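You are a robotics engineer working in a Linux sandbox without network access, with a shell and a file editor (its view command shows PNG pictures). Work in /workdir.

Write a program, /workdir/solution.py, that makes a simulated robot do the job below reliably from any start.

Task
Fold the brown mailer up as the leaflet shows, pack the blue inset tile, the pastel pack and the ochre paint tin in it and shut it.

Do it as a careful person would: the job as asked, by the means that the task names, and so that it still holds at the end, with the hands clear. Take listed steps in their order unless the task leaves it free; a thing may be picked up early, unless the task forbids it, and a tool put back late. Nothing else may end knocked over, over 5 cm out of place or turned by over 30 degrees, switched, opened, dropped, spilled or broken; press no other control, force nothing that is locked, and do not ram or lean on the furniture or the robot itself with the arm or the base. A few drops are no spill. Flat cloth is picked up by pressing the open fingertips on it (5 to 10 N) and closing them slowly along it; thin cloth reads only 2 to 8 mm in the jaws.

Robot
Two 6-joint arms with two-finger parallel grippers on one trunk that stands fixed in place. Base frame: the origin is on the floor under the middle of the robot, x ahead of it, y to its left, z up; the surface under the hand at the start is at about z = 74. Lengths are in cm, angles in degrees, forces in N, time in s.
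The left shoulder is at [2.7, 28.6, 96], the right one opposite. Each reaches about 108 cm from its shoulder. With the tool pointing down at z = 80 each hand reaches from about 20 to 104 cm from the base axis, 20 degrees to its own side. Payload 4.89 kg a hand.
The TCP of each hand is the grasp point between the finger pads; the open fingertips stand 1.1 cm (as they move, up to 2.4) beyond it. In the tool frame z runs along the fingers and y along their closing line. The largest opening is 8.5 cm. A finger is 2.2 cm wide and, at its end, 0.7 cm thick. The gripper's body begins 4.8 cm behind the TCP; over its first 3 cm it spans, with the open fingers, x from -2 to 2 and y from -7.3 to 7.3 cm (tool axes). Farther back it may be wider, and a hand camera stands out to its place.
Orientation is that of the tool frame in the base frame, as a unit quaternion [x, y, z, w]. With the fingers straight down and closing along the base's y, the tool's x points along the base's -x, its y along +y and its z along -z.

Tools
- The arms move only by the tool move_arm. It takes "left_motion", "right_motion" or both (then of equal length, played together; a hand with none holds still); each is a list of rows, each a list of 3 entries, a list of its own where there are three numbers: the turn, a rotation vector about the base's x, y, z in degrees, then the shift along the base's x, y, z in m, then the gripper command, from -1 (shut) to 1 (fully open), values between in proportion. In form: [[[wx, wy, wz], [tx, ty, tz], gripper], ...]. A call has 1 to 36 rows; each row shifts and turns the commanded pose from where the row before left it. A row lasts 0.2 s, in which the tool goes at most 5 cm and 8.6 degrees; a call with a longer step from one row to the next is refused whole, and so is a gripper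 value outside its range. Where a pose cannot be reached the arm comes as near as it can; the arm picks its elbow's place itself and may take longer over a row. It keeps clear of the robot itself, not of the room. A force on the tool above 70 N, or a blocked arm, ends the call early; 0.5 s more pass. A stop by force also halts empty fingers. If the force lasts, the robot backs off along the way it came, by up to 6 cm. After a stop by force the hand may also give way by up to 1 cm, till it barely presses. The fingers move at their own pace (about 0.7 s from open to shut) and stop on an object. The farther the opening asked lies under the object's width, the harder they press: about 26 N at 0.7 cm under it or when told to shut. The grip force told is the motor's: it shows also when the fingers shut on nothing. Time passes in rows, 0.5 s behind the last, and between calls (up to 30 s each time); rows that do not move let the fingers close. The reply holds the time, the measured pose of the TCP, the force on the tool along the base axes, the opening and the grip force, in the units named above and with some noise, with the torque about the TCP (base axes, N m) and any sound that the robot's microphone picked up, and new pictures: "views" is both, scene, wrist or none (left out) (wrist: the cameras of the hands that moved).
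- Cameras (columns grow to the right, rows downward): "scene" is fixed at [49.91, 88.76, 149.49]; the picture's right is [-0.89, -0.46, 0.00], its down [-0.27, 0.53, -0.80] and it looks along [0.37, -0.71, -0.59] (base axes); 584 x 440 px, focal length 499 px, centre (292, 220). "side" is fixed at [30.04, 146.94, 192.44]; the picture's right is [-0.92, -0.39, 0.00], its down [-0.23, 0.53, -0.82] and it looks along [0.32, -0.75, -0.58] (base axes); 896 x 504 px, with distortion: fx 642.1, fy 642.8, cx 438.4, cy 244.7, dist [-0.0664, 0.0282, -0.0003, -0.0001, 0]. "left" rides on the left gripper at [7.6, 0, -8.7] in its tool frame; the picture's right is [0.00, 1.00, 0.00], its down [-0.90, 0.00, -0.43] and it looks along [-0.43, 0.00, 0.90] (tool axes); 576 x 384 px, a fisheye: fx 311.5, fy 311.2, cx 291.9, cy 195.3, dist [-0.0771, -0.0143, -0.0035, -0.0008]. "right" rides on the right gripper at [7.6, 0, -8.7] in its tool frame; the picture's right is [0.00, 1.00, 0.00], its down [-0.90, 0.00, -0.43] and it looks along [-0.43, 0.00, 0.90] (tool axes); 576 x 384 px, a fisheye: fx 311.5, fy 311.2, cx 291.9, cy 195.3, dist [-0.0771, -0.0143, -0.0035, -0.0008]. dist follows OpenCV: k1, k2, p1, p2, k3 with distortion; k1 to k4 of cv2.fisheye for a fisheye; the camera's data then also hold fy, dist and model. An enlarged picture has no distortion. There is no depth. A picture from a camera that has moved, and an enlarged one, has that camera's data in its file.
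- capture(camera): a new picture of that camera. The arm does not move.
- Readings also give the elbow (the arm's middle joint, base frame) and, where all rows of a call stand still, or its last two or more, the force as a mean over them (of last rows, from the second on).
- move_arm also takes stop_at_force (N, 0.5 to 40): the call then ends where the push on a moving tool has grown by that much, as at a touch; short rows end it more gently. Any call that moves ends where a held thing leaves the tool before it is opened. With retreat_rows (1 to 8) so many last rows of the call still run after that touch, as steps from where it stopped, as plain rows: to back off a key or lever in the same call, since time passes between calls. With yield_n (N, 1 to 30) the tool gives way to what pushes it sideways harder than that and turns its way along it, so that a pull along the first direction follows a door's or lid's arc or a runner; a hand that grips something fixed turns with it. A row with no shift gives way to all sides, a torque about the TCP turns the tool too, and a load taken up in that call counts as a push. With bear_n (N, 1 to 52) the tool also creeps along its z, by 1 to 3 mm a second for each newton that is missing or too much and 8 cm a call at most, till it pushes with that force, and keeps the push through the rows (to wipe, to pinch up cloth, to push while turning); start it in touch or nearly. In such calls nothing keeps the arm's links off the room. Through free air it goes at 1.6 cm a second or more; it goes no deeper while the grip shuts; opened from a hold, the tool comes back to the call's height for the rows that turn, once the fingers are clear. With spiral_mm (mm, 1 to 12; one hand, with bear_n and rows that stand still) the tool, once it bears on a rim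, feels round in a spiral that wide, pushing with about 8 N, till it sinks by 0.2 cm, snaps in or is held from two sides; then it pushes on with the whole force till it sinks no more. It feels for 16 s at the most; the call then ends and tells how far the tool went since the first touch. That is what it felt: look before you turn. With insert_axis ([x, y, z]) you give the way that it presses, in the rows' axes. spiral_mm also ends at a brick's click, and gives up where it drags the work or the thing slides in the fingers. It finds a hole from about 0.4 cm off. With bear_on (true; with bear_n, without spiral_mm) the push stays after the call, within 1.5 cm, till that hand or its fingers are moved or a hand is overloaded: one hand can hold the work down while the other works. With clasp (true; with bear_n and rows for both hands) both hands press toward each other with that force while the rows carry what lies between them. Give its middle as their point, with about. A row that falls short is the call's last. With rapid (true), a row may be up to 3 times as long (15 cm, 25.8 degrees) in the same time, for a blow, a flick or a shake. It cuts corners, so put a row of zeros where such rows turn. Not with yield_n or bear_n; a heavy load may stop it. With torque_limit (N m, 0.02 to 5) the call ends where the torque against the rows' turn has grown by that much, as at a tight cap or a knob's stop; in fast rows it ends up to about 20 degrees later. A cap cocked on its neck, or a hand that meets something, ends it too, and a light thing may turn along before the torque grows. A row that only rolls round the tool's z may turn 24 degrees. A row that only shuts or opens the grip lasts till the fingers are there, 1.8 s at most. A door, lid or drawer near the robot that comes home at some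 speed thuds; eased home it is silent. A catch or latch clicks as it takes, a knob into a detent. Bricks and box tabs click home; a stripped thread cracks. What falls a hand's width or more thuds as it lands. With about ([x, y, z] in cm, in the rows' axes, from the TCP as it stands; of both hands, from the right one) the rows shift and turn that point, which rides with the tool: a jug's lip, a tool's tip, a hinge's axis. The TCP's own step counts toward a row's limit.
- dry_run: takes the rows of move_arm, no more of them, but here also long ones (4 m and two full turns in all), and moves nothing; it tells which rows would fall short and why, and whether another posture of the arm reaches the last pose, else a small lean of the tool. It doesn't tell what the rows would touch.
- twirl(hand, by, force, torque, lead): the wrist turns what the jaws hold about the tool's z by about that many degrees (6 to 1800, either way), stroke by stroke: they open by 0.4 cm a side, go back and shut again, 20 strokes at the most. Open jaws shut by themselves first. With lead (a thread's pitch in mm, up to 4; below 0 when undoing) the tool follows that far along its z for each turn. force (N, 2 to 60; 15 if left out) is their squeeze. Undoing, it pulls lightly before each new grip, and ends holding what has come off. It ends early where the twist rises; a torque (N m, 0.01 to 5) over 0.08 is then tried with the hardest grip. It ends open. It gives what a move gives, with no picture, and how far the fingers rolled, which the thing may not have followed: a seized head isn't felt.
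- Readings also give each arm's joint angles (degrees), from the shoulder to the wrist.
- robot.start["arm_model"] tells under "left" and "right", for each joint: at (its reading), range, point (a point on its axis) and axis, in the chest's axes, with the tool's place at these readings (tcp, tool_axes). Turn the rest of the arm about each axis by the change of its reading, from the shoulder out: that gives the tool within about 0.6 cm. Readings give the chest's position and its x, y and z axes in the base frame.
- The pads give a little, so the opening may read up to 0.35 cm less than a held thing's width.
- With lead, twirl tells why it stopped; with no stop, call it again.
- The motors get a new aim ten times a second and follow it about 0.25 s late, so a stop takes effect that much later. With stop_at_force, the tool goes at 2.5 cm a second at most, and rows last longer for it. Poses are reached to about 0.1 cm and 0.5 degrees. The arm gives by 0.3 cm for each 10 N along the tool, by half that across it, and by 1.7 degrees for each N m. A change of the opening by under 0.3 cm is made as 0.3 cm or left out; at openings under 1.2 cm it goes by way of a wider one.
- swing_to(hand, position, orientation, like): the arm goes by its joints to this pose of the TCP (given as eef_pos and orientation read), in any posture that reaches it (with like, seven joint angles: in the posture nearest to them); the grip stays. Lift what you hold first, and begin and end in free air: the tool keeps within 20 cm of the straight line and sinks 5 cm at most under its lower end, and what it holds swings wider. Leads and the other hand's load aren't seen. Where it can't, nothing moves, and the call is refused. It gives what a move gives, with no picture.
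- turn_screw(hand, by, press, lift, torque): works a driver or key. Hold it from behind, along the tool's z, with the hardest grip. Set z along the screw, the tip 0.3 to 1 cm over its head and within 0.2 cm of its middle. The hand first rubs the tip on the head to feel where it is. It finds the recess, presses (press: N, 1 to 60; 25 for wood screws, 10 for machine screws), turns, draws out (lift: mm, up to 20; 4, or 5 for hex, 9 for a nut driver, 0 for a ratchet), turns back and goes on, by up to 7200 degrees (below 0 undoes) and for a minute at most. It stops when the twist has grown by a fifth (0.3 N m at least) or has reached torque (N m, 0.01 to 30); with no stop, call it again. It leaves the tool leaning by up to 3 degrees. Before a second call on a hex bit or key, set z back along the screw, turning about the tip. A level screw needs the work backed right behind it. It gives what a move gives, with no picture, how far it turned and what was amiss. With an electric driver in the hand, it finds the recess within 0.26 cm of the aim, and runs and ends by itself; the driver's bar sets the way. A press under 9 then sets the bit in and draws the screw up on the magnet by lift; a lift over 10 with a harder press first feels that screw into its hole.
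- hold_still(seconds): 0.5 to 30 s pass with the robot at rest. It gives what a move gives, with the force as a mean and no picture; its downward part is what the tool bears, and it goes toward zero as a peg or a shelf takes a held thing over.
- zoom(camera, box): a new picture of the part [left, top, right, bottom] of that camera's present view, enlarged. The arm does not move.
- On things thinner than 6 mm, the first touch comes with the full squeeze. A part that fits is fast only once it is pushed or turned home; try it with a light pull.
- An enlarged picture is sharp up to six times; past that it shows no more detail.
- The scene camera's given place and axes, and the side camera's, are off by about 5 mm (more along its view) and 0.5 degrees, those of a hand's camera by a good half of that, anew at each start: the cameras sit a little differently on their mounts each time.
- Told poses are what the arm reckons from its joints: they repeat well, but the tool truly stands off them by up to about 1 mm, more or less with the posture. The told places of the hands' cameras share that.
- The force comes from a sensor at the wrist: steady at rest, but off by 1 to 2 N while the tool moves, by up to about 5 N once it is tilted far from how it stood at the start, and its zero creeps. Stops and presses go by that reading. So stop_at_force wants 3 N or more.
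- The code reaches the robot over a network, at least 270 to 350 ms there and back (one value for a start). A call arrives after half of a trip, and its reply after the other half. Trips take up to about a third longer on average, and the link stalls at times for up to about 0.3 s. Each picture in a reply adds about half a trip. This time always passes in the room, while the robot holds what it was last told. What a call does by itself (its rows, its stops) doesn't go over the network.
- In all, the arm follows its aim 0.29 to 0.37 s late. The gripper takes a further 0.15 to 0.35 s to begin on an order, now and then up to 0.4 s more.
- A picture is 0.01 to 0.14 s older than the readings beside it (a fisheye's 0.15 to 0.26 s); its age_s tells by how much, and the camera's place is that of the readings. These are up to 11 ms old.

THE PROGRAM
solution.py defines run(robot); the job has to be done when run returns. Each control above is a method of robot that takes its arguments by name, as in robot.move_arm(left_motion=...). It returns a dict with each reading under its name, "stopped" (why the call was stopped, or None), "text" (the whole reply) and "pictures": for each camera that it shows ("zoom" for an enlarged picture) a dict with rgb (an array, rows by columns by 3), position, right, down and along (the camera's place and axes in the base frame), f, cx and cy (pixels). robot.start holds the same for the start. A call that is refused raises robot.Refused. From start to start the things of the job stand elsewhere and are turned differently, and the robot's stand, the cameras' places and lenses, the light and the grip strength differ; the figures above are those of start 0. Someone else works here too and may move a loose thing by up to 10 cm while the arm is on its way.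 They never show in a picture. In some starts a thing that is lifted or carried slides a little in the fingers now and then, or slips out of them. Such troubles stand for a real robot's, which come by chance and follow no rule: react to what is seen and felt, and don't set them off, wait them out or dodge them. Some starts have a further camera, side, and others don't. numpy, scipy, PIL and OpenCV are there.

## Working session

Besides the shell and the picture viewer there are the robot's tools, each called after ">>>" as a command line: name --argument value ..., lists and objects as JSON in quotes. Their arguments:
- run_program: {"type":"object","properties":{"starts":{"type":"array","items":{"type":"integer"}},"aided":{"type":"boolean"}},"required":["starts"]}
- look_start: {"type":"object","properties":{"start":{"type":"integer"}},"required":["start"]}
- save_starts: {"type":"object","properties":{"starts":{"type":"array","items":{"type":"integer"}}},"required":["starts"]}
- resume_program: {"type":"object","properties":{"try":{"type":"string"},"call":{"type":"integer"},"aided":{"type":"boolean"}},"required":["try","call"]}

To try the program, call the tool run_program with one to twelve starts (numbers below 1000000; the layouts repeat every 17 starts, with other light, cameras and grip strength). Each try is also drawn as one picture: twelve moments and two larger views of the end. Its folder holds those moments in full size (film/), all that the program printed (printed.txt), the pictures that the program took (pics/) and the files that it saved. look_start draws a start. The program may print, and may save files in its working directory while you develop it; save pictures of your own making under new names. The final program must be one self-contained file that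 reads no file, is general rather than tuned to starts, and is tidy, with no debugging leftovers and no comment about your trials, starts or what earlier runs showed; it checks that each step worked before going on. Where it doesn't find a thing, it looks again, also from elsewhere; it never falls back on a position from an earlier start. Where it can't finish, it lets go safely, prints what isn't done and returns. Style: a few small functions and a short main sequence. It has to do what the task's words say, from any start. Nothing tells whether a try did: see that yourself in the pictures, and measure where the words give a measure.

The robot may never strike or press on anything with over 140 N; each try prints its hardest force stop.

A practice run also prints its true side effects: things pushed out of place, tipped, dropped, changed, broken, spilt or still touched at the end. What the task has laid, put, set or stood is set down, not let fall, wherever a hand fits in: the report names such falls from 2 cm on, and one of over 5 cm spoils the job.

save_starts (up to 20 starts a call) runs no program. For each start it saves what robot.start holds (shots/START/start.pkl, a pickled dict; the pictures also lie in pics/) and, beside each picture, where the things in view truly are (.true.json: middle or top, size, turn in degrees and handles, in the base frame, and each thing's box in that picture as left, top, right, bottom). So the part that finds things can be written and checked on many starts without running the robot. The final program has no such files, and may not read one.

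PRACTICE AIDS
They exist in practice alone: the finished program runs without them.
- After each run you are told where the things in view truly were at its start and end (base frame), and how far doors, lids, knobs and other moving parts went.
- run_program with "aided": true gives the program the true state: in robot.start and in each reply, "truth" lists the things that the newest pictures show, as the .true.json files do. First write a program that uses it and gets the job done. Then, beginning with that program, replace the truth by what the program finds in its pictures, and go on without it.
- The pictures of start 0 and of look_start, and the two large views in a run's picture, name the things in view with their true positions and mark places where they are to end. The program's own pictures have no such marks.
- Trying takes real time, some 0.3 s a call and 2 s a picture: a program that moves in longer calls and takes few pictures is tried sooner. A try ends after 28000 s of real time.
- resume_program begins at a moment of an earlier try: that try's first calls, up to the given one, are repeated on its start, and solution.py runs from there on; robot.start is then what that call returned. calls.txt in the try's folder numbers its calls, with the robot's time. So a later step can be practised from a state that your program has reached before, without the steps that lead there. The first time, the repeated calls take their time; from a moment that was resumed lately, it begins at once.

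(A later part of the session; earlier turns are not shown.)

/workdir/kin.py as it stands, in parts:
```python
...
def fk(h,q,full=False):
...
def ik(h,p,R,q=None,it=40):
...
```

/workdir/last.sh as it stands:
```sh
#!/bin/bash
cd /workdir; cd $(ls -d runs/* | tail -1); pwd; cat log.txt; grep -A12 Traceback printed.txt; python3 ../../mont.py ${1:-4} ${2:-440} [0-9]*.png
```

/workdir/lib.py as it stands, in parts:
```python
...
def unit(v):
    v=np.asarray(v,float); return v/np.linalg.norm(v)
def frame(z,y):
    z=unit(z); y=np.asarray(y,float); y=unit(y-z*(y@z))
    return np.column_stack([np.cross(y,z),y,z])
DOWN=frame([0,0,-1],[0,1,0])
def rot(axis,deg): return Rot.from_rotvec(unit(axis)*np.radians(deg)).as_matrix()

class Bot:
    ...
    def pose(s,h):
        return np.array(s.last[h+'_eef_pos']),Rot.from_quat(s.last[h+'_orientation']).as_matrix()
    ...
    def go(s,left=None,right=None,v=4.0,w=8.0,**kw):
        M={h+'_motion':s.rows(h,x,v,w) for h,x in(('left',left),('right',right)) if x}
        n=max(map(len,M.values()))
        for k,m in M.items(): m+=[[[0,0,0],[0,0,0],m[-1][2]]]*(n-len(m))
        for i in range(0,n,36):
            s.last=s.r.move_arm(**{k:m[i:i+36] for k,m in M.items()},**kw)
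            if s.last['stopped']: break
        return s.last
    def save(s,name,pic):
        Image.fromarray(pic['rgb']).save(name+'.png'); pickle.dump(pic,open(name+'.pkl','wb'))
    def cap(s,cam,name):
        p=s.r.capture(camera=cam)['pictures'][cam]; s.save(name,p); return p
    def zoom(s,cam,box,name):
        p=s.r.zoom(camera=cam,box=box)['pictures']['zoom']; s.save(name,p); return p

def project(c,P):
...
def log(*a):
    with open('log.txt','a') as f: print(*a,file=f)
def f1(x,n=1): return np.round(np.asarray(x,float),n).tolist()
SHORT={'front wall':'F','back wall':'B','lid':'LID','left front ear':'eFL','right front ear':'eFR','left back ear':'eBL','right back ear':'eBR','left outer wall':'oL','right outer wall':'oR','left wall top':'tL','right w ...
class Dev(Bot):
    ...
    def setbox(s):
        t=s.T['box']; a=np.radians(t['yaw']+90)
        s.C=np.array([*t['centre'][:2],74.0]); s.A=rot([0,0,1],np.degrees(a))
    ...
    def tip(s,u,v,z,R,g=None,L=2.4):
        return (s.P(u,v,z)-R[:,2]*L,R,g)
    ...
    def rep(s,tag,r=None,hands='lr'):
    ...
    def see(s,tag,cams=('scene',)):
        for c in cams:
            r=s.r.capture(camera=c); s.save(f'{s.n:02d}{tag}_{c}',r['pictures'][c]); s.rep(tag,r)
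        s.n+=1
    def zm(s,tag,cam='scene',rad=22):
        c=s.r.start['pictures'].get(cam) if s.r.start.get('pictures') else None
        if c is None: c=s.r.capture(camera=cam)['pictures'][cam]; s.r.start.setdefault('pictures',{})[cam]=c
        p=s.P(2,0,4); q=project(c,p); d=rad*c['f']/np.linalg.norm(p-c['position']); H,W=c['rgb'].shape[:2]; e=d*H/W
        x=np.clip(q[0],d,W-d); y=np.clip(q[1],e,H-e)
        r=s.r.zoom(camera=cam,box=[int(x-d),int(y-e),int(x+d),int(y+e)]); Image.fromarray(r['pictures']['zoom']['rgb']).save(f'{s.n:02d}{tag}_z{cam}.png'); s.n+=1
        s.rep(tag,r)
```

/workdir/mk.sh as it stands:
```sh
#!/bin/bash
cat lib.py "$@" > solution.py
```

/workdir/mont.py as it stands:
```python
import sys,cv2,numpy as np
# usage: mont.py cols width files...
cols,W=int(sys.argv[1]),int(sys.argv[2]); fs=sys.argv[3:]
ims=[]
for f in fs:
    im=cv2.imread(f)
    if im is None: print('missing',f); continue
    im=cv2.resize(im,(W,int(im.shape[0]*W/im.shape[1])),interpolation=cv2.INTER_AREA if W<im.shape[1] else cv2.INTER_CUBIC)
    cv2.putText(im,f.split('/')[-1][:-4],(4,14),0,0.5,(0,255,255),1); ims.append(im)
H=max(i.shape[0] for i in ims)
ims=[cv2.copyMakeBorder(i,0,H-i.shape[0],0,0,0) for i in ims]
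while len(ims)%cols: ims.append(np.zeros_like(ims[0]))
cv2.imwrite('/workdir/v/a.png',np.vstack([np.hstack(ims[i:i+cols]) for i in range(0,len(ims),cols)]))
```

>>> run_program --starts '[5]' --aided true

```text
start 5: the program ran to its end; ended at 95 s after 42 calls; force stops 0; side effects: order box is still touched; picture: runs/007_start5/film.png
truly, at the start (base frame, cm): brown mailer middle [74.0, -2.3, 74.1], turned -93.0 degrees; blue inset tile middle [86.7, 24.6, 74.8], turned -54.0 degrees; brown mailer inside top [74.4, -2.3, 74.3], turned -93.0 degrees; pastel pack middle [68.5, -33.8, 74.8], turned -32.0 degrees; ochre paint tin middle [86.0, -23.9, 74.8], turned -82.0 degrees; brown mailer left front ear middle [65.3, 11.1, 74.1], turned to -0.0 degrees (shut 90.0, open 0.0); brown mailer left inner wall middle [75.1, 18.1, 74.1], turned to 0.0 degrees (shut 90.0, open 0.0); brown mailer left wall top middle [74.9, 14.7, 74.1], turned to 0.0 degrees (shut 90.0, open 0.0); brown mailer left outer wall middle [74.7, 11.2, 74.1], turned to 0.0 degrees (shut 90.0, open 0.0); brown mailer right front ear middle [63.9, -14.6, 74.1], turned to -0.0 degrees (shut 90.0, open 0.0); brown mailer right inner wall middle [72.9, -22.7, 74.1], turned to 0.0 degrees (shut 90.0, open 0.0); brown mailer right wall top middle [73.1, -19.3, 74.1], turned to 0.0 degrees (shut 90.0, open 0.0); brown mailer front wall middle [64.5, -1.8, 74.1], turned to 0.0 degrees (shut 90.0, open 0.0); brown mailer right outer wall middle [73.3, -15.8, 74.1], turned to 0.0 degrees (shut 90.0, open 0.0); brown mailer left back ear middle [84.1, 10.0, 74.1], turned to 0.0 degrees (shut 90.0, open 0.0); brown mailer right back ear middle [82.7, -15.6, 74.1], turned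 to 0.0 degrees (shut 90.0, open 0.0)
truly, at the end (base frame, cm): brown mailer middle [76.9, -2.5, 74.1], turned -93.0 degrees; blue inset tile middle [86.7, 24.6, 74.8], turned -54.0 degrees; brown mailer inside top [77.3, -2.5, 74.3], turned -93.0 degrees; pastel pack middle [68.5, -33.8, 74.8], turned -32.0 degrees; ochre paint tin middle [86.0, -23.9, 74.8], turned -82.0 degrees; brown mailer front wall middle [67.5, -2.0, 75.0], turned to 15.7 degrees (shut 90.0, open 0.0); brown mailer back wall middle [86.5, -2.9, 74.2], turned to 0.0 degrees (shut 90.0, open 0.0); brown mailer right outer wall middle [76.2, -15.9, 74.2], turned to 0.6 degrees (shut 90.0, open 0.0); brown mailer right front ear middle [66.9, -14.8, 75.0], turned to 0.1 degrees (shut 90.0, open 0.0); brown mailer right back ear middle [85.7, -15.8, 74.2], turned to 0.3 degrees (shut 90.0, open 0.0); brown mailer left outer wall middle [77.6, 11.0, 74.2], turned to 0.5 degrees (shut 90.0, open 0.0); brown mailer left back ear middle [87.0, 9.9, 74.2], turned to 0.3 degrees (shut 90.0, open 0.0); brown mailer right wall top middle [76.0, -19.4, 74.2], turned to -0.0 degrees (shut 90.0, open 0.0); brown mailer left front ear middle [68.3, 10.9, 75.0], turned to -0.0 degrees (shut 90.0, open 0.0); brown mailer lid middle [95.8, -3.4, 74.2], turned to -0.0 degrees (shut 90.0, open 0.0); brown mailer left wall top middle [77.8, 14.5, 74.2], turned to -0.2 degrees (shut 90.0, open 0.0)
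truly, parts that move: brown mailer left front ear turns from 90 (shut) to 0 (open) degrees: -0 at the start, -0 to -0 on the way, -0 at the end; brown mailer left inner wall turns from 90 (shut) to 0 (open) degrees: 0 at the start, 0 to 0 on the way, 0 at the end; brown mailer left wall top turns from 90 (shut) to 0 (open) degrees: 0 at the start, -0.2 to 0 on the way, -0.2 at the end; brown mailer left outer wall turns from 90 (shut) to 0 (open) degrees: 0 at the start, 0 to 0.5 on the way, 0.5 at the end; brown mailer right front ear turns from 90 (shut) to 0 (open) degrees: -0 at the start, -0 to 0.1 on the way, 0.1 at the end; brown mailer right inner wall turns from 90 (shut) to 0 (open) degrees: 0 at the start, 0 to 0 on the way, 0 at the end; brown mailer right wall top turns from 90 (shut) to 0 (open) degrees: 0 at the start, 0 to 0 on the way, -0 at the end; brown mailer front wall turns from 90 (shut) to 0 (open) degrees: 0 at the start, 0 to 36.8 on the way, 15.7 at the end
```

```bash
cd /workdir; ./last.sh
```

```text
/workdir/runs/007_start5
above   | l[3.96 -2.55 1.03] F[-0.3 0.9 0.2] r[-14.45 -2.51 0.64] F[-0.2 -0.6 0.6] 
hold   | l[4.05 -2.5 0.36] F[-4.9 -0.6 21.6] r[-14.48 -2.53 0.68] F[-0.1 -0.5 0.9] 
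up   | l[4.05 -2.5 0.36] F[-5.1 -0.4 21.3] r[-14.36 -2.46 0.04] F[0.8 -0.1 1.8] 
edge0.4   | l[4.11 -2.5 0.37] F[-3.4 -0.4 21.3] r[-13.67 -2.54 0.02] F[-8.5 0.2 6.1] 
a2  box[0.2, 0.0, 0.1] 0 t0 | l[4.26 -2.42 0.36] F[0.0 -0.3 20.3] r[-13.48 -2.52 0.02] F[-8.4 0.5 1.2] 
a5 F=3 box[0.3, 0.0, 0.1] 0 t0 | l[4.29 -2.42 0.37] F[1.2 0.1 20.2] r[-13.44 -2.52 0.4] F[-9.7 -1.7 -1.2] 
a8 F=8 box[0.3, 0.0, 0.1] 0 t0 | l[4.34 -2.42 0.37] F[2.8 -0.4 20.0] r[-13.34 -2.51 0.85] F[-10.4 -1.3 -1.6] 
a11 F=11 box[0.3, 0.0, 0.2] 0 t0 | l[4.35 -2.42 0.37] F[2.8 0.3 20.0] r[-13.25 -2.5 1.26] F[-9.1 0.0 -2.7] 
a15 F=14 box[0.4, 0.0, 0.2] 0 t0 | l[4.36 -2.42 0.38] F[3.0 0.5 19.8] r[-13.2 -2.51 1.62] F[-8.7 0.3 -2.8] 
a20  box[0.4, 0.0, 0.1] 0 t0 | l[4.36 -2.42 0.37] F[2.5 0.8 20.3] r[-12.66 -2.44 2.33] F[0.2 -0.3 0.5] 
a25  box[0.4, 0.0, 0.1] 0 t0 | l[4.36 -2.41 0.37] F[2.7 0.8 20.0] r[-12.81 -2.48 2.68] F[0.6 -0.5 0.1] 
edge0.7  box[0.4, 0.0, 0.1] 0 t0 | l[4.36 -2.41 0.37] F[3.4 0.3 19.3] r[-13.4 -2.53 0.05] F[-9.1 -2.5 4.4] 
a2  box[0.5, 0.0, 0.1] 0 t0 | l[4.37 -2.38 0.36] F[2.8 1.9 19.6] r[-13.21 -2.56 0.08] F[-9.8 -0.1 0.9] 
a5 F=4 box[0.6, 0.0, 0.1] 0 t0 | l[4.4 -2.37 0.36] F[4.2 1.9 19.5] r[-13.17 -2.5 0.42] F[-11.5 -2.5 -0.7] 
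a8 F=8 box[0.6, 0.0, 0.1] 0 t0 | l[4.41 -2.37 0.36] F[4.5 1.5 19.3] r[-13.11 -2.48 0.86] F[-12.7 -2.3 -0.7] 
a11 F=10 box[0.6, 0.0, 0.1] 0 t0 | l[4.46 -2.34 0.37] F[6.0 1.5 18.9] r[-13.0 -2.49 1.16] F[-14.4 -1.6 -0.9] 
a15 F=15 box[0.7, 0.0, 0.1] 0 t0 | l[4.49 -2.34 0.37] F[6.5 1.5 19.1] r[-12.86 -2.5 1.62] F[-13.5 -2.1 -1.1] 
a20 F=20 box[0.7, 0.0, 0.1] 0 t0 | l[4.49 -2.34 0.37] F[6.6 1.5 18.6] r[-12.68 -2.5 2.21] F[-14.8 -2.1 0.3] 
a25 F=25 box[0.7, 0.0, 0.1] 0 t0 | l[4.49 -2.34 0.37] F[6.6 1.4 18.9] r[-12.5 -2.49 2.72] F[-12.1 0.6 0.0] 
a45 F=25 box[0.7, 0.0, 0.1] 0 t0 | l[4.49 -2.34 0.37] F[6.6 1.4 18.9] r[-12.5 -2.49 2.72] F[-12.1 0.6 0.0] 
let go F=7 box[0.7, 0.0, 0.1] 0 t0 | l[4.49 -2.34 0.37] F[6.1 1.6 19.1] r[-13.87 -2.51 2.64] F[0.8 -0.3 0.3] 
under F=7 box[0.7, 0.0, 0.1] 0 t0 | l[4.48 -2.34 0.37] F[6.2 1.5 19.0] r[-13.02 -2.52 0.24] F[-6.7 -2.5 1.1] 
f60 F=37 oR=1 box[2.5, 0.0, 0.1] 0 t0 | l[4.58 -2.3 0.39] F[8.9 1.2 17.1] r[-10.03 -2.41 3.66] F[-18.7 -2.4 7.7] 
b60 F=16 box[3.0, 0.1, 0.1] 0 t0 | l[4.48 -2.29 0.37] F[5.0 3.2 18.5] r[-13.24 -2.6 0.82] F[0.4 -0.5 0.4] 
f90 F=16 box[3.0, 0.1, 0.1] 0 t0 | l[4.47 -2.3 0.37] F[4.9 3.0 18.8] r[-7.59 -2.45 4.11] F[-0.3 -0.4 0.2] 
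b90 F=16 box[3.0, 0.1, 0.1] 0 t0 | l[4.46 -2.3 0.37] F[4.8 2.7 18.7] r[-13.89 -2.43 1.05] F[0.2 -0.3 0.6] 
f130 F=16 box[2.9, 0.1, 0.1] 0 t0 | l[4.45 -2.31 0.37] F[4.2 2.7 19.3] r[-5.0 -2.53 3.23] F[-0.2 -0.9 0.2] 
b130 F=16 box[2.9, 0.1, 0.1] 0 t0 | l[4.44 -2.32 0.37] F[4.2 2.9 18.7] r[-13.83 -2.45 1.01] F[0.8 -0.7 0.3] 
f160 F=16 box[2.9, 0.1, 0.1] 0 t0 | l[4.44 -2.29 0.35] F[3.3 4.8 17.5] r[-3.81 -2.61 1.79] F[-2.5 -3.5 5.9] 
b160 F=16 box[2.9, 0.1, 0.1] 0 t0 | l[4.43 -2.31 0.33] F[3.6 2.7 19.1] r[-13.93 -2.48 0.68] F[0.6 -0.9 0.8] 
later F=16 box[2.9, -0.0, 0.1] 0 t0 | l[4.43 -2.31 0.33] F[3.6 2.7 19.1] r[-13.93 -2.48 0.68] F[0.6 -0.9 0.8] 
later F=16 box[2.9, -0.0, 0.1] 0 t0 | l[4.43 -2.31 0.33] F[3.6 2.7 19.1] r[-13.93 -2.48 0.68] F[0.6 -0.9 0.8] 
```

```bash
cd /workdir
cat > ortho.py <<'E'
import pickle,sys,numpy as np,cv2
from lib import *
S=4
xs=np.arange(45,135,1/S); ys=np.arange(-65,65,1/S)
P=np.stack(np.broadcast_arrays(xs[::-1,None],ys[None,::-1],74.0),-1)
ims=[]
for s in range(17):
    d=pickle.load(open(f'shots/{s}/start.pkl','rb')); out=np.zeros(P.shape,np.uint8)
    for n in ['side','left','right']:
        c=d['pictures'][n]; q=project(c,P).astype(np.float32)
        im=cv2.remap(c['rgb'],q[...,0]-.5,q[...,1]-.5,cv2.INTER_LINEAR)
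        m=(im.sum(-1)>0)
        if n!='side': m&=(P[...,0]<72)&((P[...,1]>-8) if n=='left' else (P[...,1]<-8))
        out[m]=im[m]
    out=out[...,::-1].copy()
    for x in (59,): 
        for y in range(-60,61,10): cv2.circle(out,(int((65-y)*S),int((135-x)*S)),1,(0,255,0),-1)
    cv2.putText(out,str(s),(5,15),0,.6,(0,255,255)); ims.append(out)
ims=ims[:16]
cv2.imwrite('v/a.png',np.vstack([np.hstack(ims[i:i+4]) for i in range(0,16,4)]))
E
python3 ortho.py
```

```text
(no output)
```

View /workdir/v/a.png

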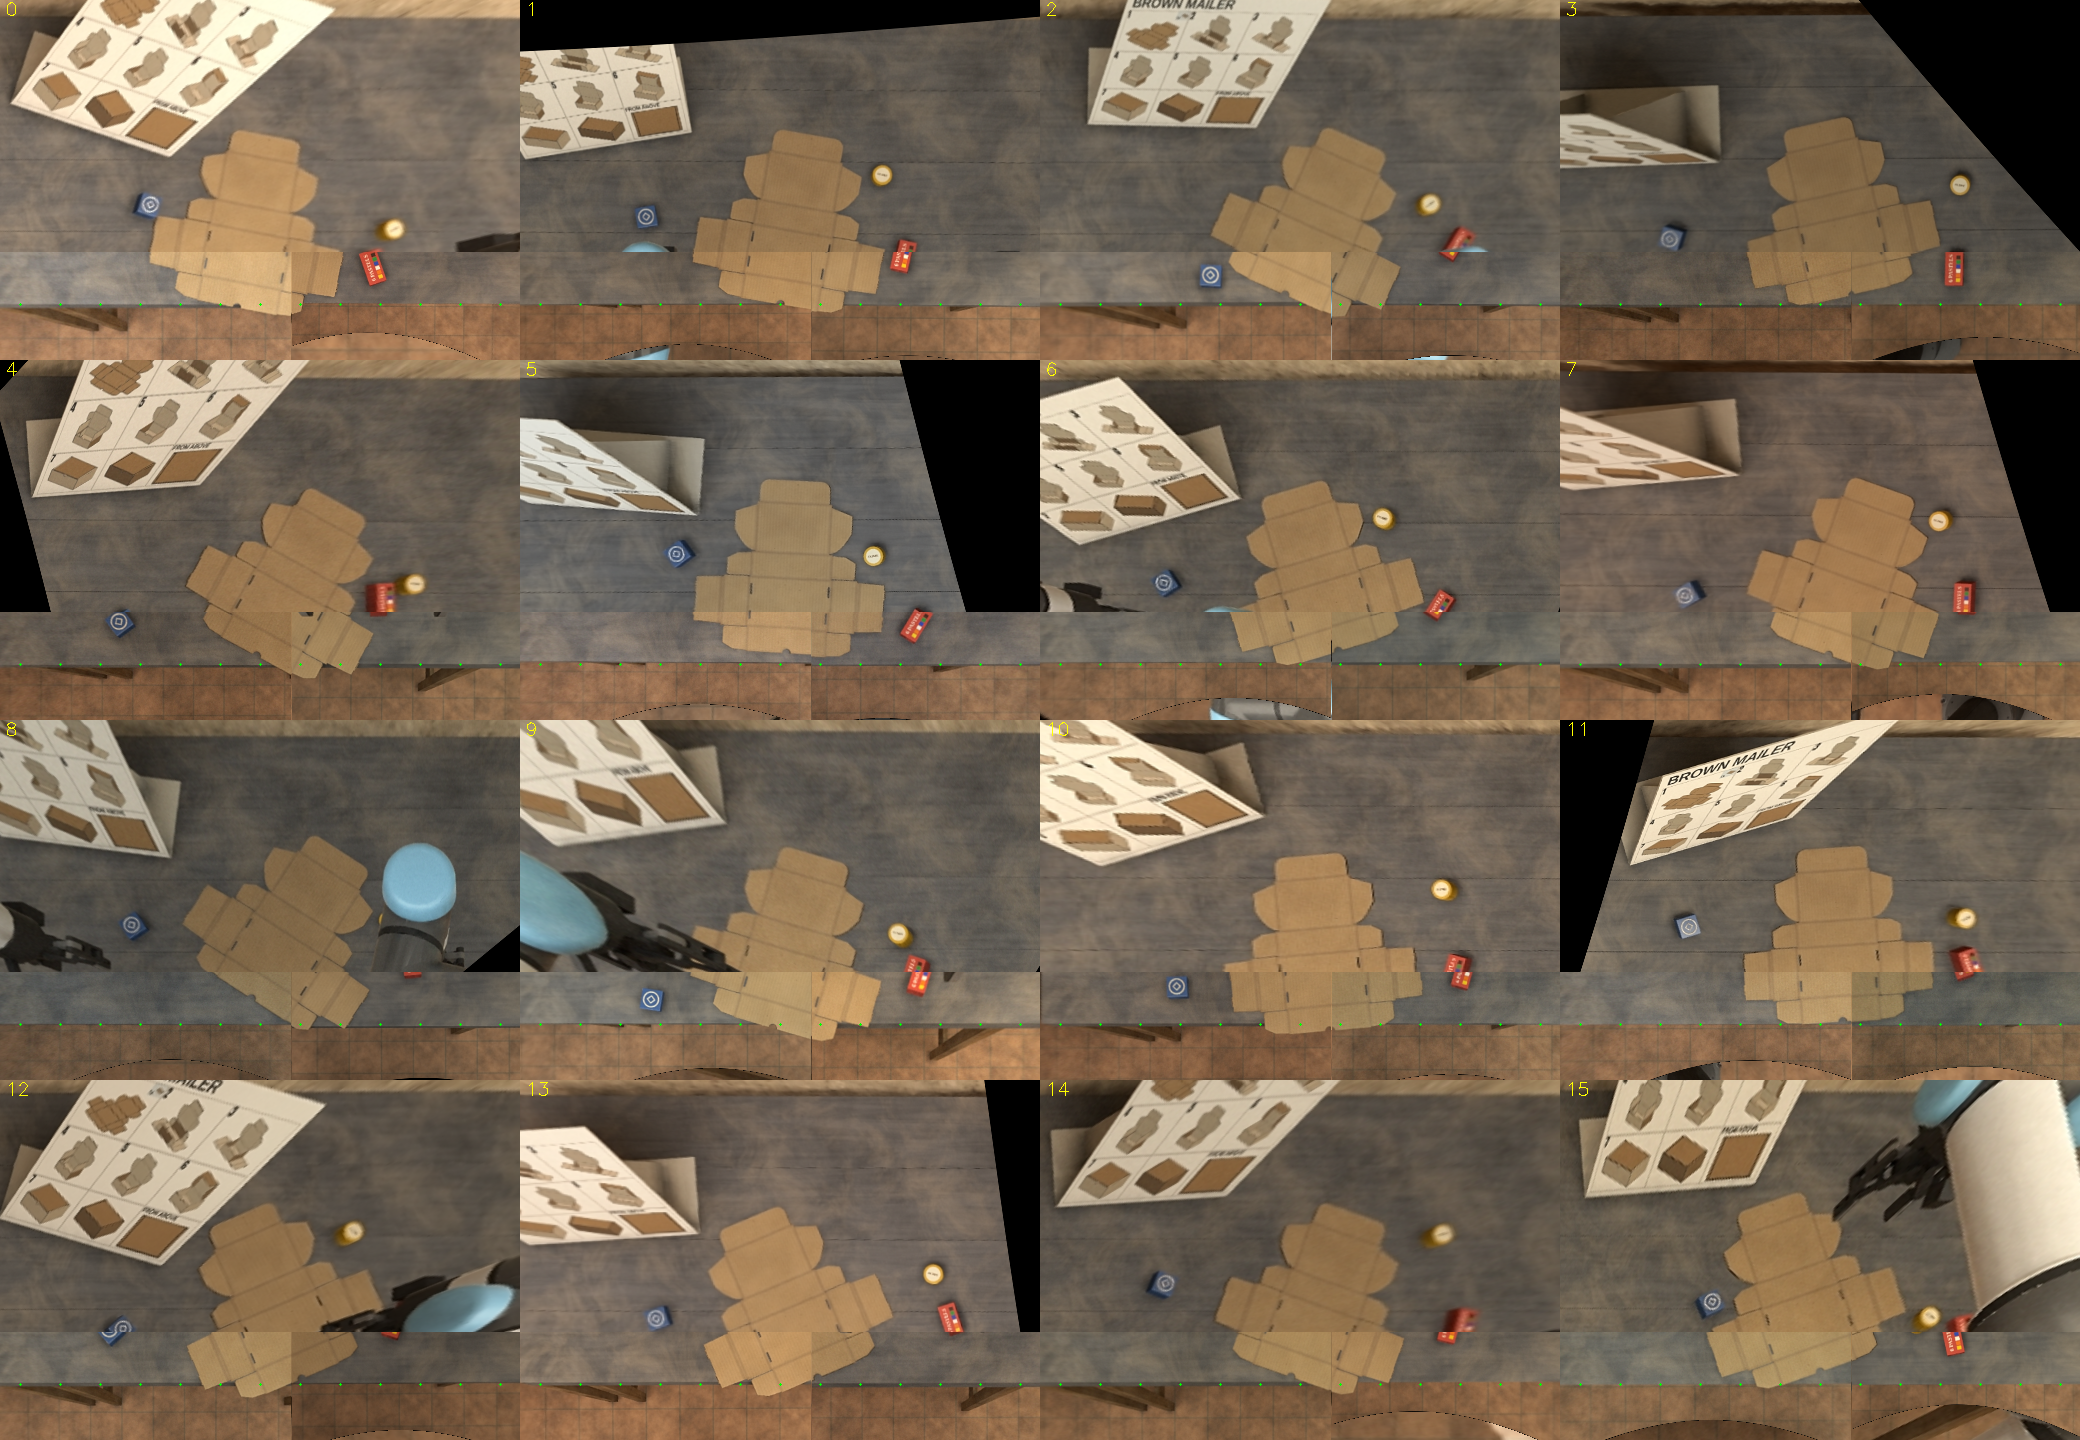

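```bash
cd /workdir; cat > t.py <<'E'
def run(robot):
    b=Dev(robot); b.setbox()
    c=robot.start['pictures']['scene']
    p=c['position']+c['along']*75+c['down']*8
    for k,(y,g) in enumerate([(-c['right'],-1),(-c['right'],1),(c['along'],-1)]):
        R=frame(c['down'],y)
        b.go(left=[(p,R,g)]); b.go(left=[(None,None)]*4); b.rep('pose')
        q=project(c,p-c['down']*8)
        z=robot.zoom(camera='scene',box=[int(q[0]-120),int(q[1]-90),int(q[0]+120),int(q[1]+90)])['pictures']['zoom']
        P,Q=b.pose('left'); S=24
        a=np.arange(-12,12,1/S); zz=np.arange(-22,4,1/S)
        ax=Q[:,1] if k<2 else Q[:,0]
        W=P+a[None,:,None]*ax+zz[:,None,None]*Q[:,2]
        m=project(z,W).astype(np.float32); im=cv2.remap(z['rgb'],m[...,0]-.5,m[...,1]-.5,cv2.INTER_LINEAR)
        im=(255*(im/255.)**0.55).astype(np.uint8)
        for i in range(-12,12):
            for j in range(-22,4):
                big=i%4==0 and j%4==0; pt=((i+12)*S,(j+22)*S)
                cv2.circle(im,pt,1,(0,255,0) if big else (255,255,255),-1)
                if big: cv2.putText(im,f'{i},{j}',pt,0,0.35,(255,255,0))
        Image.fromarray(im).save(f'0{k}.png')
E
./mk.sh t.py
```

```text
(no output)
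```

>>> run_program --starts '[5]' --aided true

```text
start 5: the program ran to its end; ended at 16 s after 9 calls; force stops 0; side effects: none; picture: runs/008_start5/film.png
truly, at the start (base frame, cm): brown mailer middle [74.0, -2.3, 74.1], turned -93.0 degrees; blue inset tile middle [86.7, 24.6, 74.8], turned -54.0 degrees; brown mailer inside top [74.4, -2.3, 74.3], turned -93.0 degrees; pastel pack middle [68.5, -33.8, 74.8], turned -32.0 degrees; ochre paint tin middle [86.0, -23.9, 74.8], turned -82.0 degrees; brown mailer left front ear middle [65.3, 11.1, 74.1], turned to -0.0 degrees (shut 90.0, open 0.0); brown mailer left inner wall middle [75.1, 18.1, 74.1], turned to 0.0 degrees (shut 90.0, open 0.0); brown mailer left wall top middle [74.9, 14.7, 74.1], turned to 0.0 degrees (shut 90.0, open 0.0); brown mailer left outer wall middle [74.7, 11.2, 74.1], turned to 0.0 degrees (shut 90.0, open 0.0); brown mailer right front ear middle [63.9, -14.6, 74.1], turned to -0.0 degrees (shut 90.0, open 0.0); brown mailer right inner wall middle [72.9, -22.7, 74.1], turned to 0.0 degrees (shut 90.0, open 0.0); brown mailer right wall top middle [73.1, -19.3, 74.1], turned to 0.0 degrees (shut 90.0, open 0.0); brown mailer front wall middle [64.5, -1.8, 74.1], turned to 0.0 degrees (shut 90.0, open 0.0); brown mailer right outer wall middle [73.3, -15.8, 74.1], turned to 0.0 degrees (shut 90.0, open 0.0); brown mailer left back ear middle [84.1, 10.0, 74.1], turned to 0.0 degrees (shut 90.0, open 0.0); brown mailer right back ear middle [82.7, -15.6, 74.1], turned to 0.0 degrees (shut 90.0, open 0.0)
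truly, at the end (base frame, cm): brown mailer middle [74.0, -2.3, 74.1], turned -93.0 degrees; blue inset tile middle [86.7, 24.6, 74.8], turned -54.0 degrees; brown mailer inside top [74.4, -2.3, 74.3], turned -93.0 degrees; pastel pack middle [68.5, -33.8, 74.8], turned -32.0 degrees; ochre paint tin middle [86.0, -23.9, 74.8], turned -82.0 degrees; leaflet middle [107.4, 40.7, 87.3], turned -94.0 degrees; brown mailer left inner wall middle [75.1, 18.1, 74.1], turned to 0.0 degrees (shut 90.0, open 0.0); brown mailer right front ear middle [63.9, -14.6, 74.1], turned to -0.0 degrees (shut 90.0, open 0.0); brown mailer right inner wall middle [72.9, -22.7, 74.1], turned to 0.0 degrees (shut 90.0, open 0.0); brown mailer right wall top middle [73.1, -19.3, 74.1], turned to 0.0 degrees (shut 90.0, open 0.0); brown mailer left wall top middle [74.9, 14.7, 74.1], turned to 0.0 degrees (shut 90.0, open 0.0); brown mailer right outer wall middle [73.3, -15.8, 74.1], turned to 0.0 degrees (shut 90.0, open 0.0); brown mailer left outer wall middle [74.7, 11.2, 74.1], turned to 0.0 degrees (shut 90.0, open 0.0); brown mailer left back ear middle [84.1, 10.0, 74.1], turned to 0.0 degrees (shut 90.0, open 0.0); brown mailer right back ear middle [82.7, -15.6, 74.1], turned to 0.0 degrees (shut 90.0, open 0.0); brown mailer front wall middle [64.5, -1.8, 74.1], turned to 0.0 degrees (shut 90.0, open 0.0)
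truly, parts that move: brown mailer left front ear turns from 90 (shut) to 0 (open) degrees: -0 at the start, -0 to -0 on the way, -0 at the end; brown mailer left inner wall turns from 90 (shut) to 0 (open) degrees: 0 at the start, 0 to 0 on the way, 0 at the end; brown mailer left wall top turns from 90 (shut) to 0 (open) degrees: 0 at the start, 0 to 0 on the way, 0 at the end; brown mailer left outer wall turns from 90 (shut) to 0 (open) degrees: 0 at the start, 0 to 0 on the way, 0 at the end; brown mailer right front ear turns from 90 (shut) to 0 (open) degrees: -0 at the start, -0 to -0 on the way, -0 at the end; brown mailer right inner wall turns from 90 (shut) to 0 (open) degrees: 0 at the start, 0 to 0 on the way, 0 at the end; brown mailer right wall top turns from 90 (shut) to 0 (open) degrees: 0 at the start, 0 to 0 on the way, 0 at the end; brown mailer front wall turns from 90 (shut) to 0 (open) degrees: 0 at the start, 0 to 0 on the way, 0 at the end
```

```bash
cd /workdir; ./last.sh 3 576
```

```text
/workdir/runs/008_start5
pose   | l[4.33 41.9 22.63] F[0.9 -2.2 1.4] r[-11.46 -24.07 28.41] F[-0.2 0.1 0.4] w8.52 
pose   | l[4.31 41.82 22.74] F[0.9 -2.4 1.2] w8.52 r[-11.46 -24.07 28.41] F[0.2 0.0 0.4] w8.52 
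pose   | l[4.32 41.83 22.55] F[1.4 -1.9 1.1] r[-11.46 -24.07 28.41] F[-0.3 -0.0 0.0] w8.52 
```

View /workdir/v/a.png

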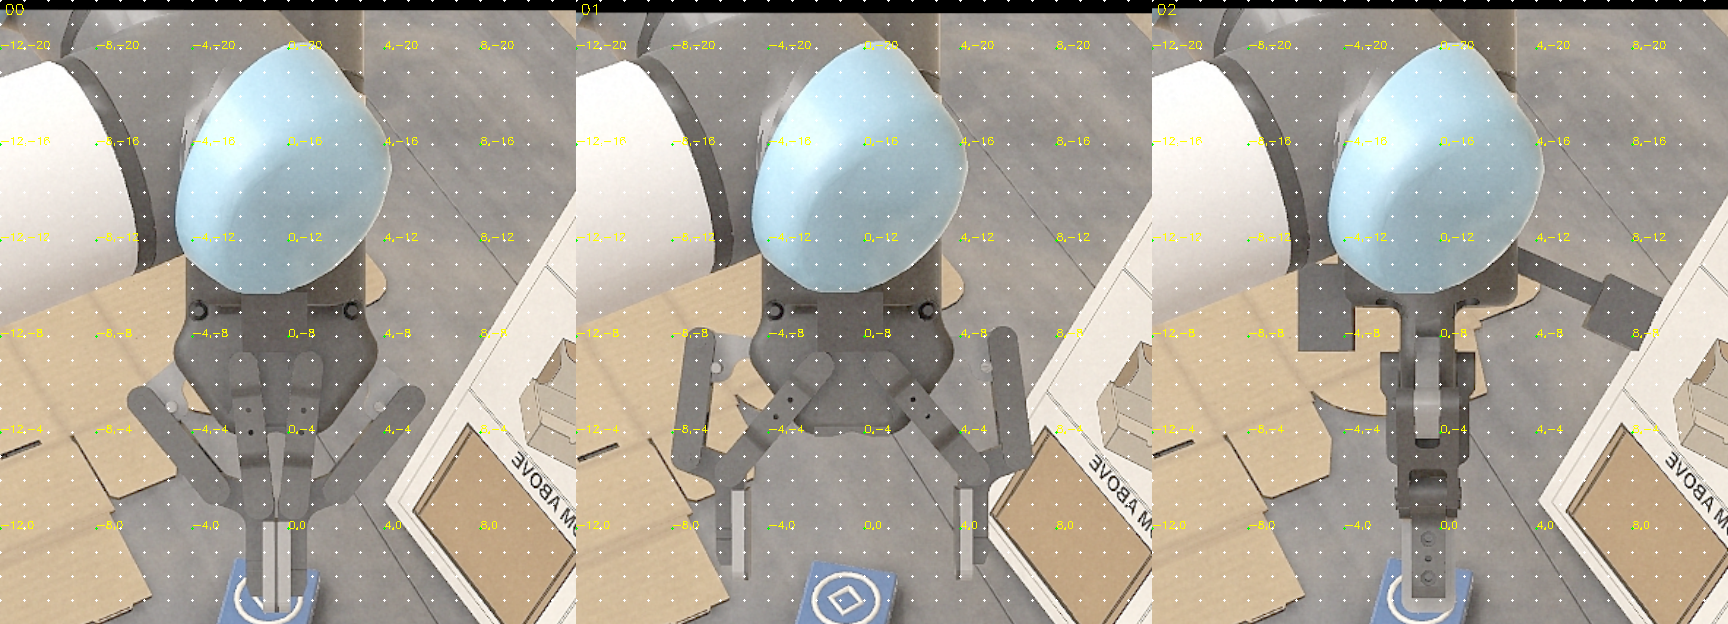

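```bash
cd /workdir
cat >> lib.py <<'E'

def corner(R,n):
    n=R.T@n
    return R@np.array([1.1*np.clip(n[0]/0.03,-1,1),0.65*np.clip(n[1]/0.03,-1,1),0])
def arc(b,hinge,e0,n0,r,angles,R,g=-1):
    """waypoints pushing a panel about its hinge; all in box frame; R may be function of angle"""
    out=[]
    for a in angles:
        t=np.radians(a); e=np.cos(t)*np.array(e0)+np.sin(t)*np.array(n0); n=np.cos(t)*np.array(n0)-np.sin(t)*np.array(e0)
        Q=R(a) if callable(R) else R; rr=r(a) if callable(r) else r
        p=np.array(hinge)+rr*e-0.15*n-corner(Q,n)
        out.append(b.tip(*p,b.A@Q,g))
    return out
def span(a,b,step=8): return np.linspace(a,b,int(np.ceil(abs(b-a)/step))+1)
def aim(pitch=0,lean=0,spin=0):
    """pitch: fingers point forward; lean: fingers point to +v; spin about own axis"""
    return rot([1,0,0],lean)@rot([0,1,0],-pitch)@rot([0,0,1],spin)@DOWN
E
cat > t.py <<'E'
def run(robot):
    b=Dev(robot); b.setbox()
    R=b.A@aim()
    b.go(left=[b.tip(3.5,0,8,R,1,1.1),b.tip(3.5,0,1,R,1,1.1)],right=[([66,-35,95],DOWN,-1)])
    b.go(left=[b.tip(3.5,0,-0.1,R,1,1.1)],v=0.3); b.rep('press')
    b.C=np.array([61,-2,74.]); b.A=np.eye(3); R=aim()
    b.go(left=[b.tip(3.5,0,-0.1,R,1,1.1)],v=1,w=2); b.rep('dragged')
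    RL=aim(30)
    b.go(left=[b.tip(3.5,0,5,R,1,1.1),b.tip(-6,2,4,RL,-1)]); b.see('drag')
    RR=aim(0,40,-90)
    b.go(left=[b.tip(-6.5,2,1,RL,-1)],right=[b.tip(27,-14,8,RR,-1),b.tip(27,-14,1.0,RR,-1)])
    b.go(left=[b.tip(-6.5,2,-0.1,RL,-1)],v=0.3); b.zm('seesaw',rad=28); log({k:v for k,v in b.T.items() if k not in SHORT.values() and 'now' in v}, b.T['LID']['centre'])
    b.go(right=[b.tip(26,-6.5,0.95,RR,-1)],v=1.5); b.zm('under',rad=28)
    RL=aim(45)
    b.go(left=[b.tip(-6.5,2,3,RL,-1),b.tip(0.5,2,3,RL,-1),b.tip(0.5,2,1.5,RL,-1)],v=1)
    b.go(left=[b.tip(0.5,2,0.65,RL,-1)],v=0.3); b.see('hold',['left'])
    for a in (60,90,110,120):
        way=arc(b,[6.4,-6.5,.15],[1,0,0],[0,0,1],20,span(8 if a==60 else 30,a),RR)
        b.go(right=way,v=3); b.zm(f'B{a}',rad=28)
        b.go(right=way[::-1][:int((a-30)/8)+1],v=3); b.see('back',['left'])
    robot.hold_still(seconds=20); b.see('later',['left','right'])
E
./mk.sh t.py; python3 -c "
from lib import *
np.set_printoptions(precision=2,suppress=True)
print(aim(0,40,-90),aim(30))"
```

```text
[[-0.    1.    0.  ]
 [ 0.77  0.    0.64]
 [ 0.64  0.   -0.77]] [[-0.87  0.    0.5 ]
 [ 0.    1.    0.  ]
 [-0.5   0.   -0.87]]
```

```bash
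cd /workdir; sed -i 's/RR=aim(0,40,-90)/RR=aim(0,62,-90)/; s/b.tip(27,-14,1.0,RR,-1)/b.tip(27,-14,1.15,RR,-1)/; s/b.tip(26,-6.5,0.95,RR,-1)/b.tip(26.5,-7.7,1.15,RR,-1)/; s/\[6.4,-6.5,.15\]/[6.4,-7.2,.15]/; s/b.tip(-6.5,2,-0.1,RL/b.tip(-6.5,2,-0.3,RL/' t.py; ./mk.sh t.py
cat > mock.py <<'E'
import numpy as np,pickle,json,itertools
from kin import *
def segd(a,b,c,d):
    s=np.linspace(0,1,9)[:,None]; P=a+(b-a)*s; t=np.clip((P-c)@(d-c)/max((d-c)@(d-c),1e-9),0,1)
    return np.linalg.norm(P-(c+t[:,None]*(d-c)),axis=1).min()
def caps(h,q,g):
    p,Q,P,A=fk(h,q,True); T=lambda x,y,z:p+Q@np.array([x,y,z]); w=(g+1)/2
    w1=P[3]; w2=P[4]; w3=P[5]; ax=unit(w2-w1)
    L=[('fore',P[2],w1,4.5),('w1',w1-ax*2,w2+ax*1,4.3),('w2',w2,w3+unit(w3-w2)*1,4.3),('w3',w3,T(0,0,-13.5),4.0),('cam',T(3,0,-11),T(7.8,0,-9.5),1.8),('con',T(-4.2,0,-9.5),T(-4.2,0,-11),1.4),('palm',T(0,-2.3,-8.5),T(0,2.3,-8.5),2.0)]
    for s in(1,-1):
        L+=[('pad',T(0,s*(0.3+4.3*w),1.6-1.3*w),T(0,s*(.5+4.3*w),-1.5-1.3*w),0.9),('link',T(0,s*(1.6+4.6*w),-2.2-1.3*w),T(0,s*(5.2+0.6*w),-6.3-2*w),1.3)]
    return L
class Mock:
    def __init__(s,n=5,truth=True):
        s.start=pickle.load(open(f'/workdir/shots/{n}/start.pkl','rb'))
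        s.start['truth']=[t for c in s.start['pictures'] for t in json.load(open(f'/workdir/shots/{n}/pics/000_{c}.true.json'))['things']]
        s.q={h:np.array(s.start[h+'_joint angles'])[J] for h in('left','right')}; s.g={h:1 for h in s.q}
        s.p={h:fk(h,s.q[h]) for h in s.q}; s.k=0
    def read(s):
        r=dict(stopped=None,text='',t=0,pictures=dict(s.start['pictures'],zoom=s.start['pictures']['scene']))
        for h in s.q:
            p,Q=s.p[h]; r[h+'_eef_pos']=list(p); r[h+'_orientation']=list(Rot.from_matrix(Q).as_quat()); r[h+'_ft_force']=[0,0,0]; r[h+'_ft_torque']=[0,0,0]; r[h+'_gripper_width']=(s.g[h]+1)*4.25; r[h+'_grasp_force']=0
            r[h+'_joint angles']=list(np.insert(s.q[h],2,0))
        return r
    def move_arm(s,left_motion=None,right_motion=None,**kw):
        import traceback
        s.k+=1; M=dict(left=left_motion,right=right_motion); worst={}
        def note(k,v,x):
            if k not in worst or v<worst[k][0]: worst[k]=(round(float(v),1),x)
        for i in range(len(left_motion or right_motion)):
            for h,m in M.items():
                if not m: continue
                w,t,g=m[i]; assert np.linalg.norm(w)<=(8.6 if not kw.get('rapid') else 25) and np.linalg.norm(t)<=0.05
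                p,Q=s.p[h]; s.p[h]=(p+100*np.array(t),Rot.from_rotvec(w,degrees=True).as_matrix()@Q); s.g[h]=g
                q,e=ik(h,*s.p[h],s.q[h]); dq=np.abs(q-s.q[h]).max(); s.q[h]=q
                if e>0.1: note(h+' reach',-e,(i,f1(q,0)))
                if dq>20: note(h+' jump',-dq,i)
                if q[2]<20: note(h+' elbow',q[2],i)
                if abs(np.sin(np.radians(q[4])))<0.26: note(h+' wristsing',abs(q[4]),i)
            C={h:caps(h,s.q[h],s.g[h]) for h in s.q}
            for a in C['left']:
                for c in C['right']:
                    d=segd(a[1],a[2],c[1],c[2])-a[3]-c[3]
                    if d<3: note('arms',d,(i,a[0],c[0]))
            for h in C:
                for a in C[h]:
                    if a[0]=='pad': continue
                    for t in np.linspace(0,1,5):
                        x=a[1]+(a[2]-a[1])*t; d=np.hypot(max(0,59-x[0]),max(0,x[2]-74))-a[3]
                        if d<1: note(h+' table',d,(i,a[0]))
        if worst: print('call',s.k,'line',[f.lineno for f in traceback.extract_stack()[-5:-1] if 'solution' in f.filename],worst)
        return s.read()
    def capture(s,**k): return s.read()
    zoom=hold_still=capture
if __name__=='__main__':
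    import sys,os; sys.path.insert(0,'/workdir'); os.makedirs('/tmp/m',exist_ok=True); os.chdir('/tmp/m')
    import solution; solution.run(Mock(int(sys.argv[1]) if sys.argv[1:] else 5))
E
sed -i "s/; log({k:v for k,v in b.T.items() if k not in SHORT.values() and 'now' in v}, b.T\['LID'\]\['centre'\])/; log({k:v for k,v in b.T.items() if k not in SHORT.values() and 'now' in v}, b.T.get('LID'))/" t.py; ./mk.sh t.py; python3 mock.py; wc -l lib.py
```

```text
122 lib.py
```

>>> run_program --starts '[5]' --aided true

```text
start 5: the program ran to its end; ended at 78 s after 32 calls; force stops 0; side effects: order box is still touched; picture: runs/009_start5/film.png
truly, at the start (base frame, cm): brown mailer middle [74.0, -2.3, 74.1], turned -93.0 degrees; blue inset tile middle [86.7, 24.6, 74.8], turned -54.0 degrees; brown mailer inside top [74.4, -2.3, 74.3], turned -93.0 degrees; pastel pack middle [68.5, -33.8, 74.8], turned -32.0 degrees; ochre paint tin middle [86.0, -23.9, 74.8], turned -82.0 degrees; brown mailer left front ear middle [65.3, 11.1, 74.1], turned to -0.0 degrees (shut 90.0, open 0.0); brown mailer left inner wall middle [75.1, 18.1, 74.1], turned to 0.0 degrees (shut 90.0, open 0.0); brown mailer left wall top middle [74.9, 14.7, 74.1], turned to 0.0 degrees (shut 90.0, open 0.0); brown mailer left outer wall middle [74.7, 11.2, 74.1], turned to 0.0 degrees (shut 90.0, open 0.0); brown mailer right front ear middle [63.9, -14.6, 74.1], turned to -0.0 degrees (shut 90.0, open 0.0); brown mailer right inner wall middle [72.9, -22.7, 74.1], turned to 0.0 degrees (shut 90.0, open 0.0); brown mailer right wall top middle [73.1, -19.3, 74.1], turned to 0.0 degrees (shut 90.0, open 0.0); brown mailer front wall middle [64.5, -1.8,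 74.1], turned to 0.0 degrees (shut 90.0, open 0.0); brown mailer right outer wall middle [73.3, -15.8, 74.1], turned to 0.0 degrees (shut 90.0, open 0.0); brown mailer left back ear middle [84.1, 10.0, 74.1], turned to 0.0 degrees (shut 90.0, open 0.0); brown mailer right back ear middle [82.7, -15.6, 74.1], turned to 0.0 degrees (shut 90.0, open 0.0)
truly, at the end (base frame, cm): brown mailer middle [62.7, -0.9, 74.1], turned -85.0 degrees; blue inset tile middle [86.7, 24.6, 74.8], turned -54.0 degrees; brown mailer inside top [63.1, -0.9, 74.3], turned -85.0 degrees; pastel pack middle [68.5, -33.8, 74.8], turned -32.0 degrees; ochre paint tin middle [85.4, -19.3, 74.8], turned -81.0 degrees; brown mailer right lid wing middle [81.3, -10.9, 80.0], turned to 12.9 degrees (shut 90.0, open 0.0); brown mailer front wall middle [53.3, -1.7, 74.1], turned to -1.5 degrees (shut 90.0, open 0.0); brown mailer back wall middle [72.0, -0.1, 75.5], turned to 25.4 degrees (shut 90.0, open 0.0); brown mailer left outer wall middle [61.6, 12.6, 74.2], turned to 0.0 degrees (shut 90.0, open 0.0); brown mailer left front ear middle [52.3, 11.1, 74.1], turned to 0.3 degrees (shut 90.0, open 0.0); brown mailer tuck flap middle [88.6, 1.3, 83.2], turned to -0.1 degrees (shut 90.0, open 0.0); brown mailer lid middle [80.5, 0.6, 79.4], turned to -1.0 degrees (shut 90.0, open 0.0); brown mailer right outer wall middle [63.9, -14.3, 74.2], turned to 0.0 degrees (shut 90.0, open 0.0); brown mailer right back ear middle [72.9, -13.0, 75.5], turned to 0.0 degrees (shut 90.0, open 0.0); brown mailer right front ear middle [54.4, -14.5, 74.1], turned to 0.0 degrees (shut 90.0, open 0.0); brown mailer left wall top middle [61.3, 16.0, 74.2], turned to -0.0 degrees (shut 90.0, open 0.0)
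truly, parts that move: brown mailer left front ear turns from 90 (shut) to 0 (open) degrees: -0 at the start, -0 to 0.3 on the way, 0.3 at the end; brown mailer left inner wall turns from 90 (shut) to 0 (open) degrees: 0 at the start, 0 to 0 on the way, 0 at the end; brown mailer left wall top turns from 90 (shut) to 0 (open) degrees: 0 at the start, 0 to 0 on the way, -0 at the end; brown mailer left outer wall turns from 90 (shut) to 0 (open) degrees: 0 at the start, 0 to 0.1 on the way, 0 at the end; brown mailer right front ear turns from 90 (shut) to 0 (open) degrees: -0 at the start, -0 to -0 on the way, 0 at the end; brown mailer right inner wall turns from 90 (shut) to 0 (open) degrees: 0 at the start, 0 to 0 on the way, -0 at the end; brown mailer right wall top turns from 90 (shut) to 0 (open) degrees: 0 at the start, 0 to 0 on the way, -0 at the end; brown mailer front wall turns from 90 (shut) to 0 (open) degrees: 0 at the start, -2 to 0.2 on the way, -1.5 at the end
```

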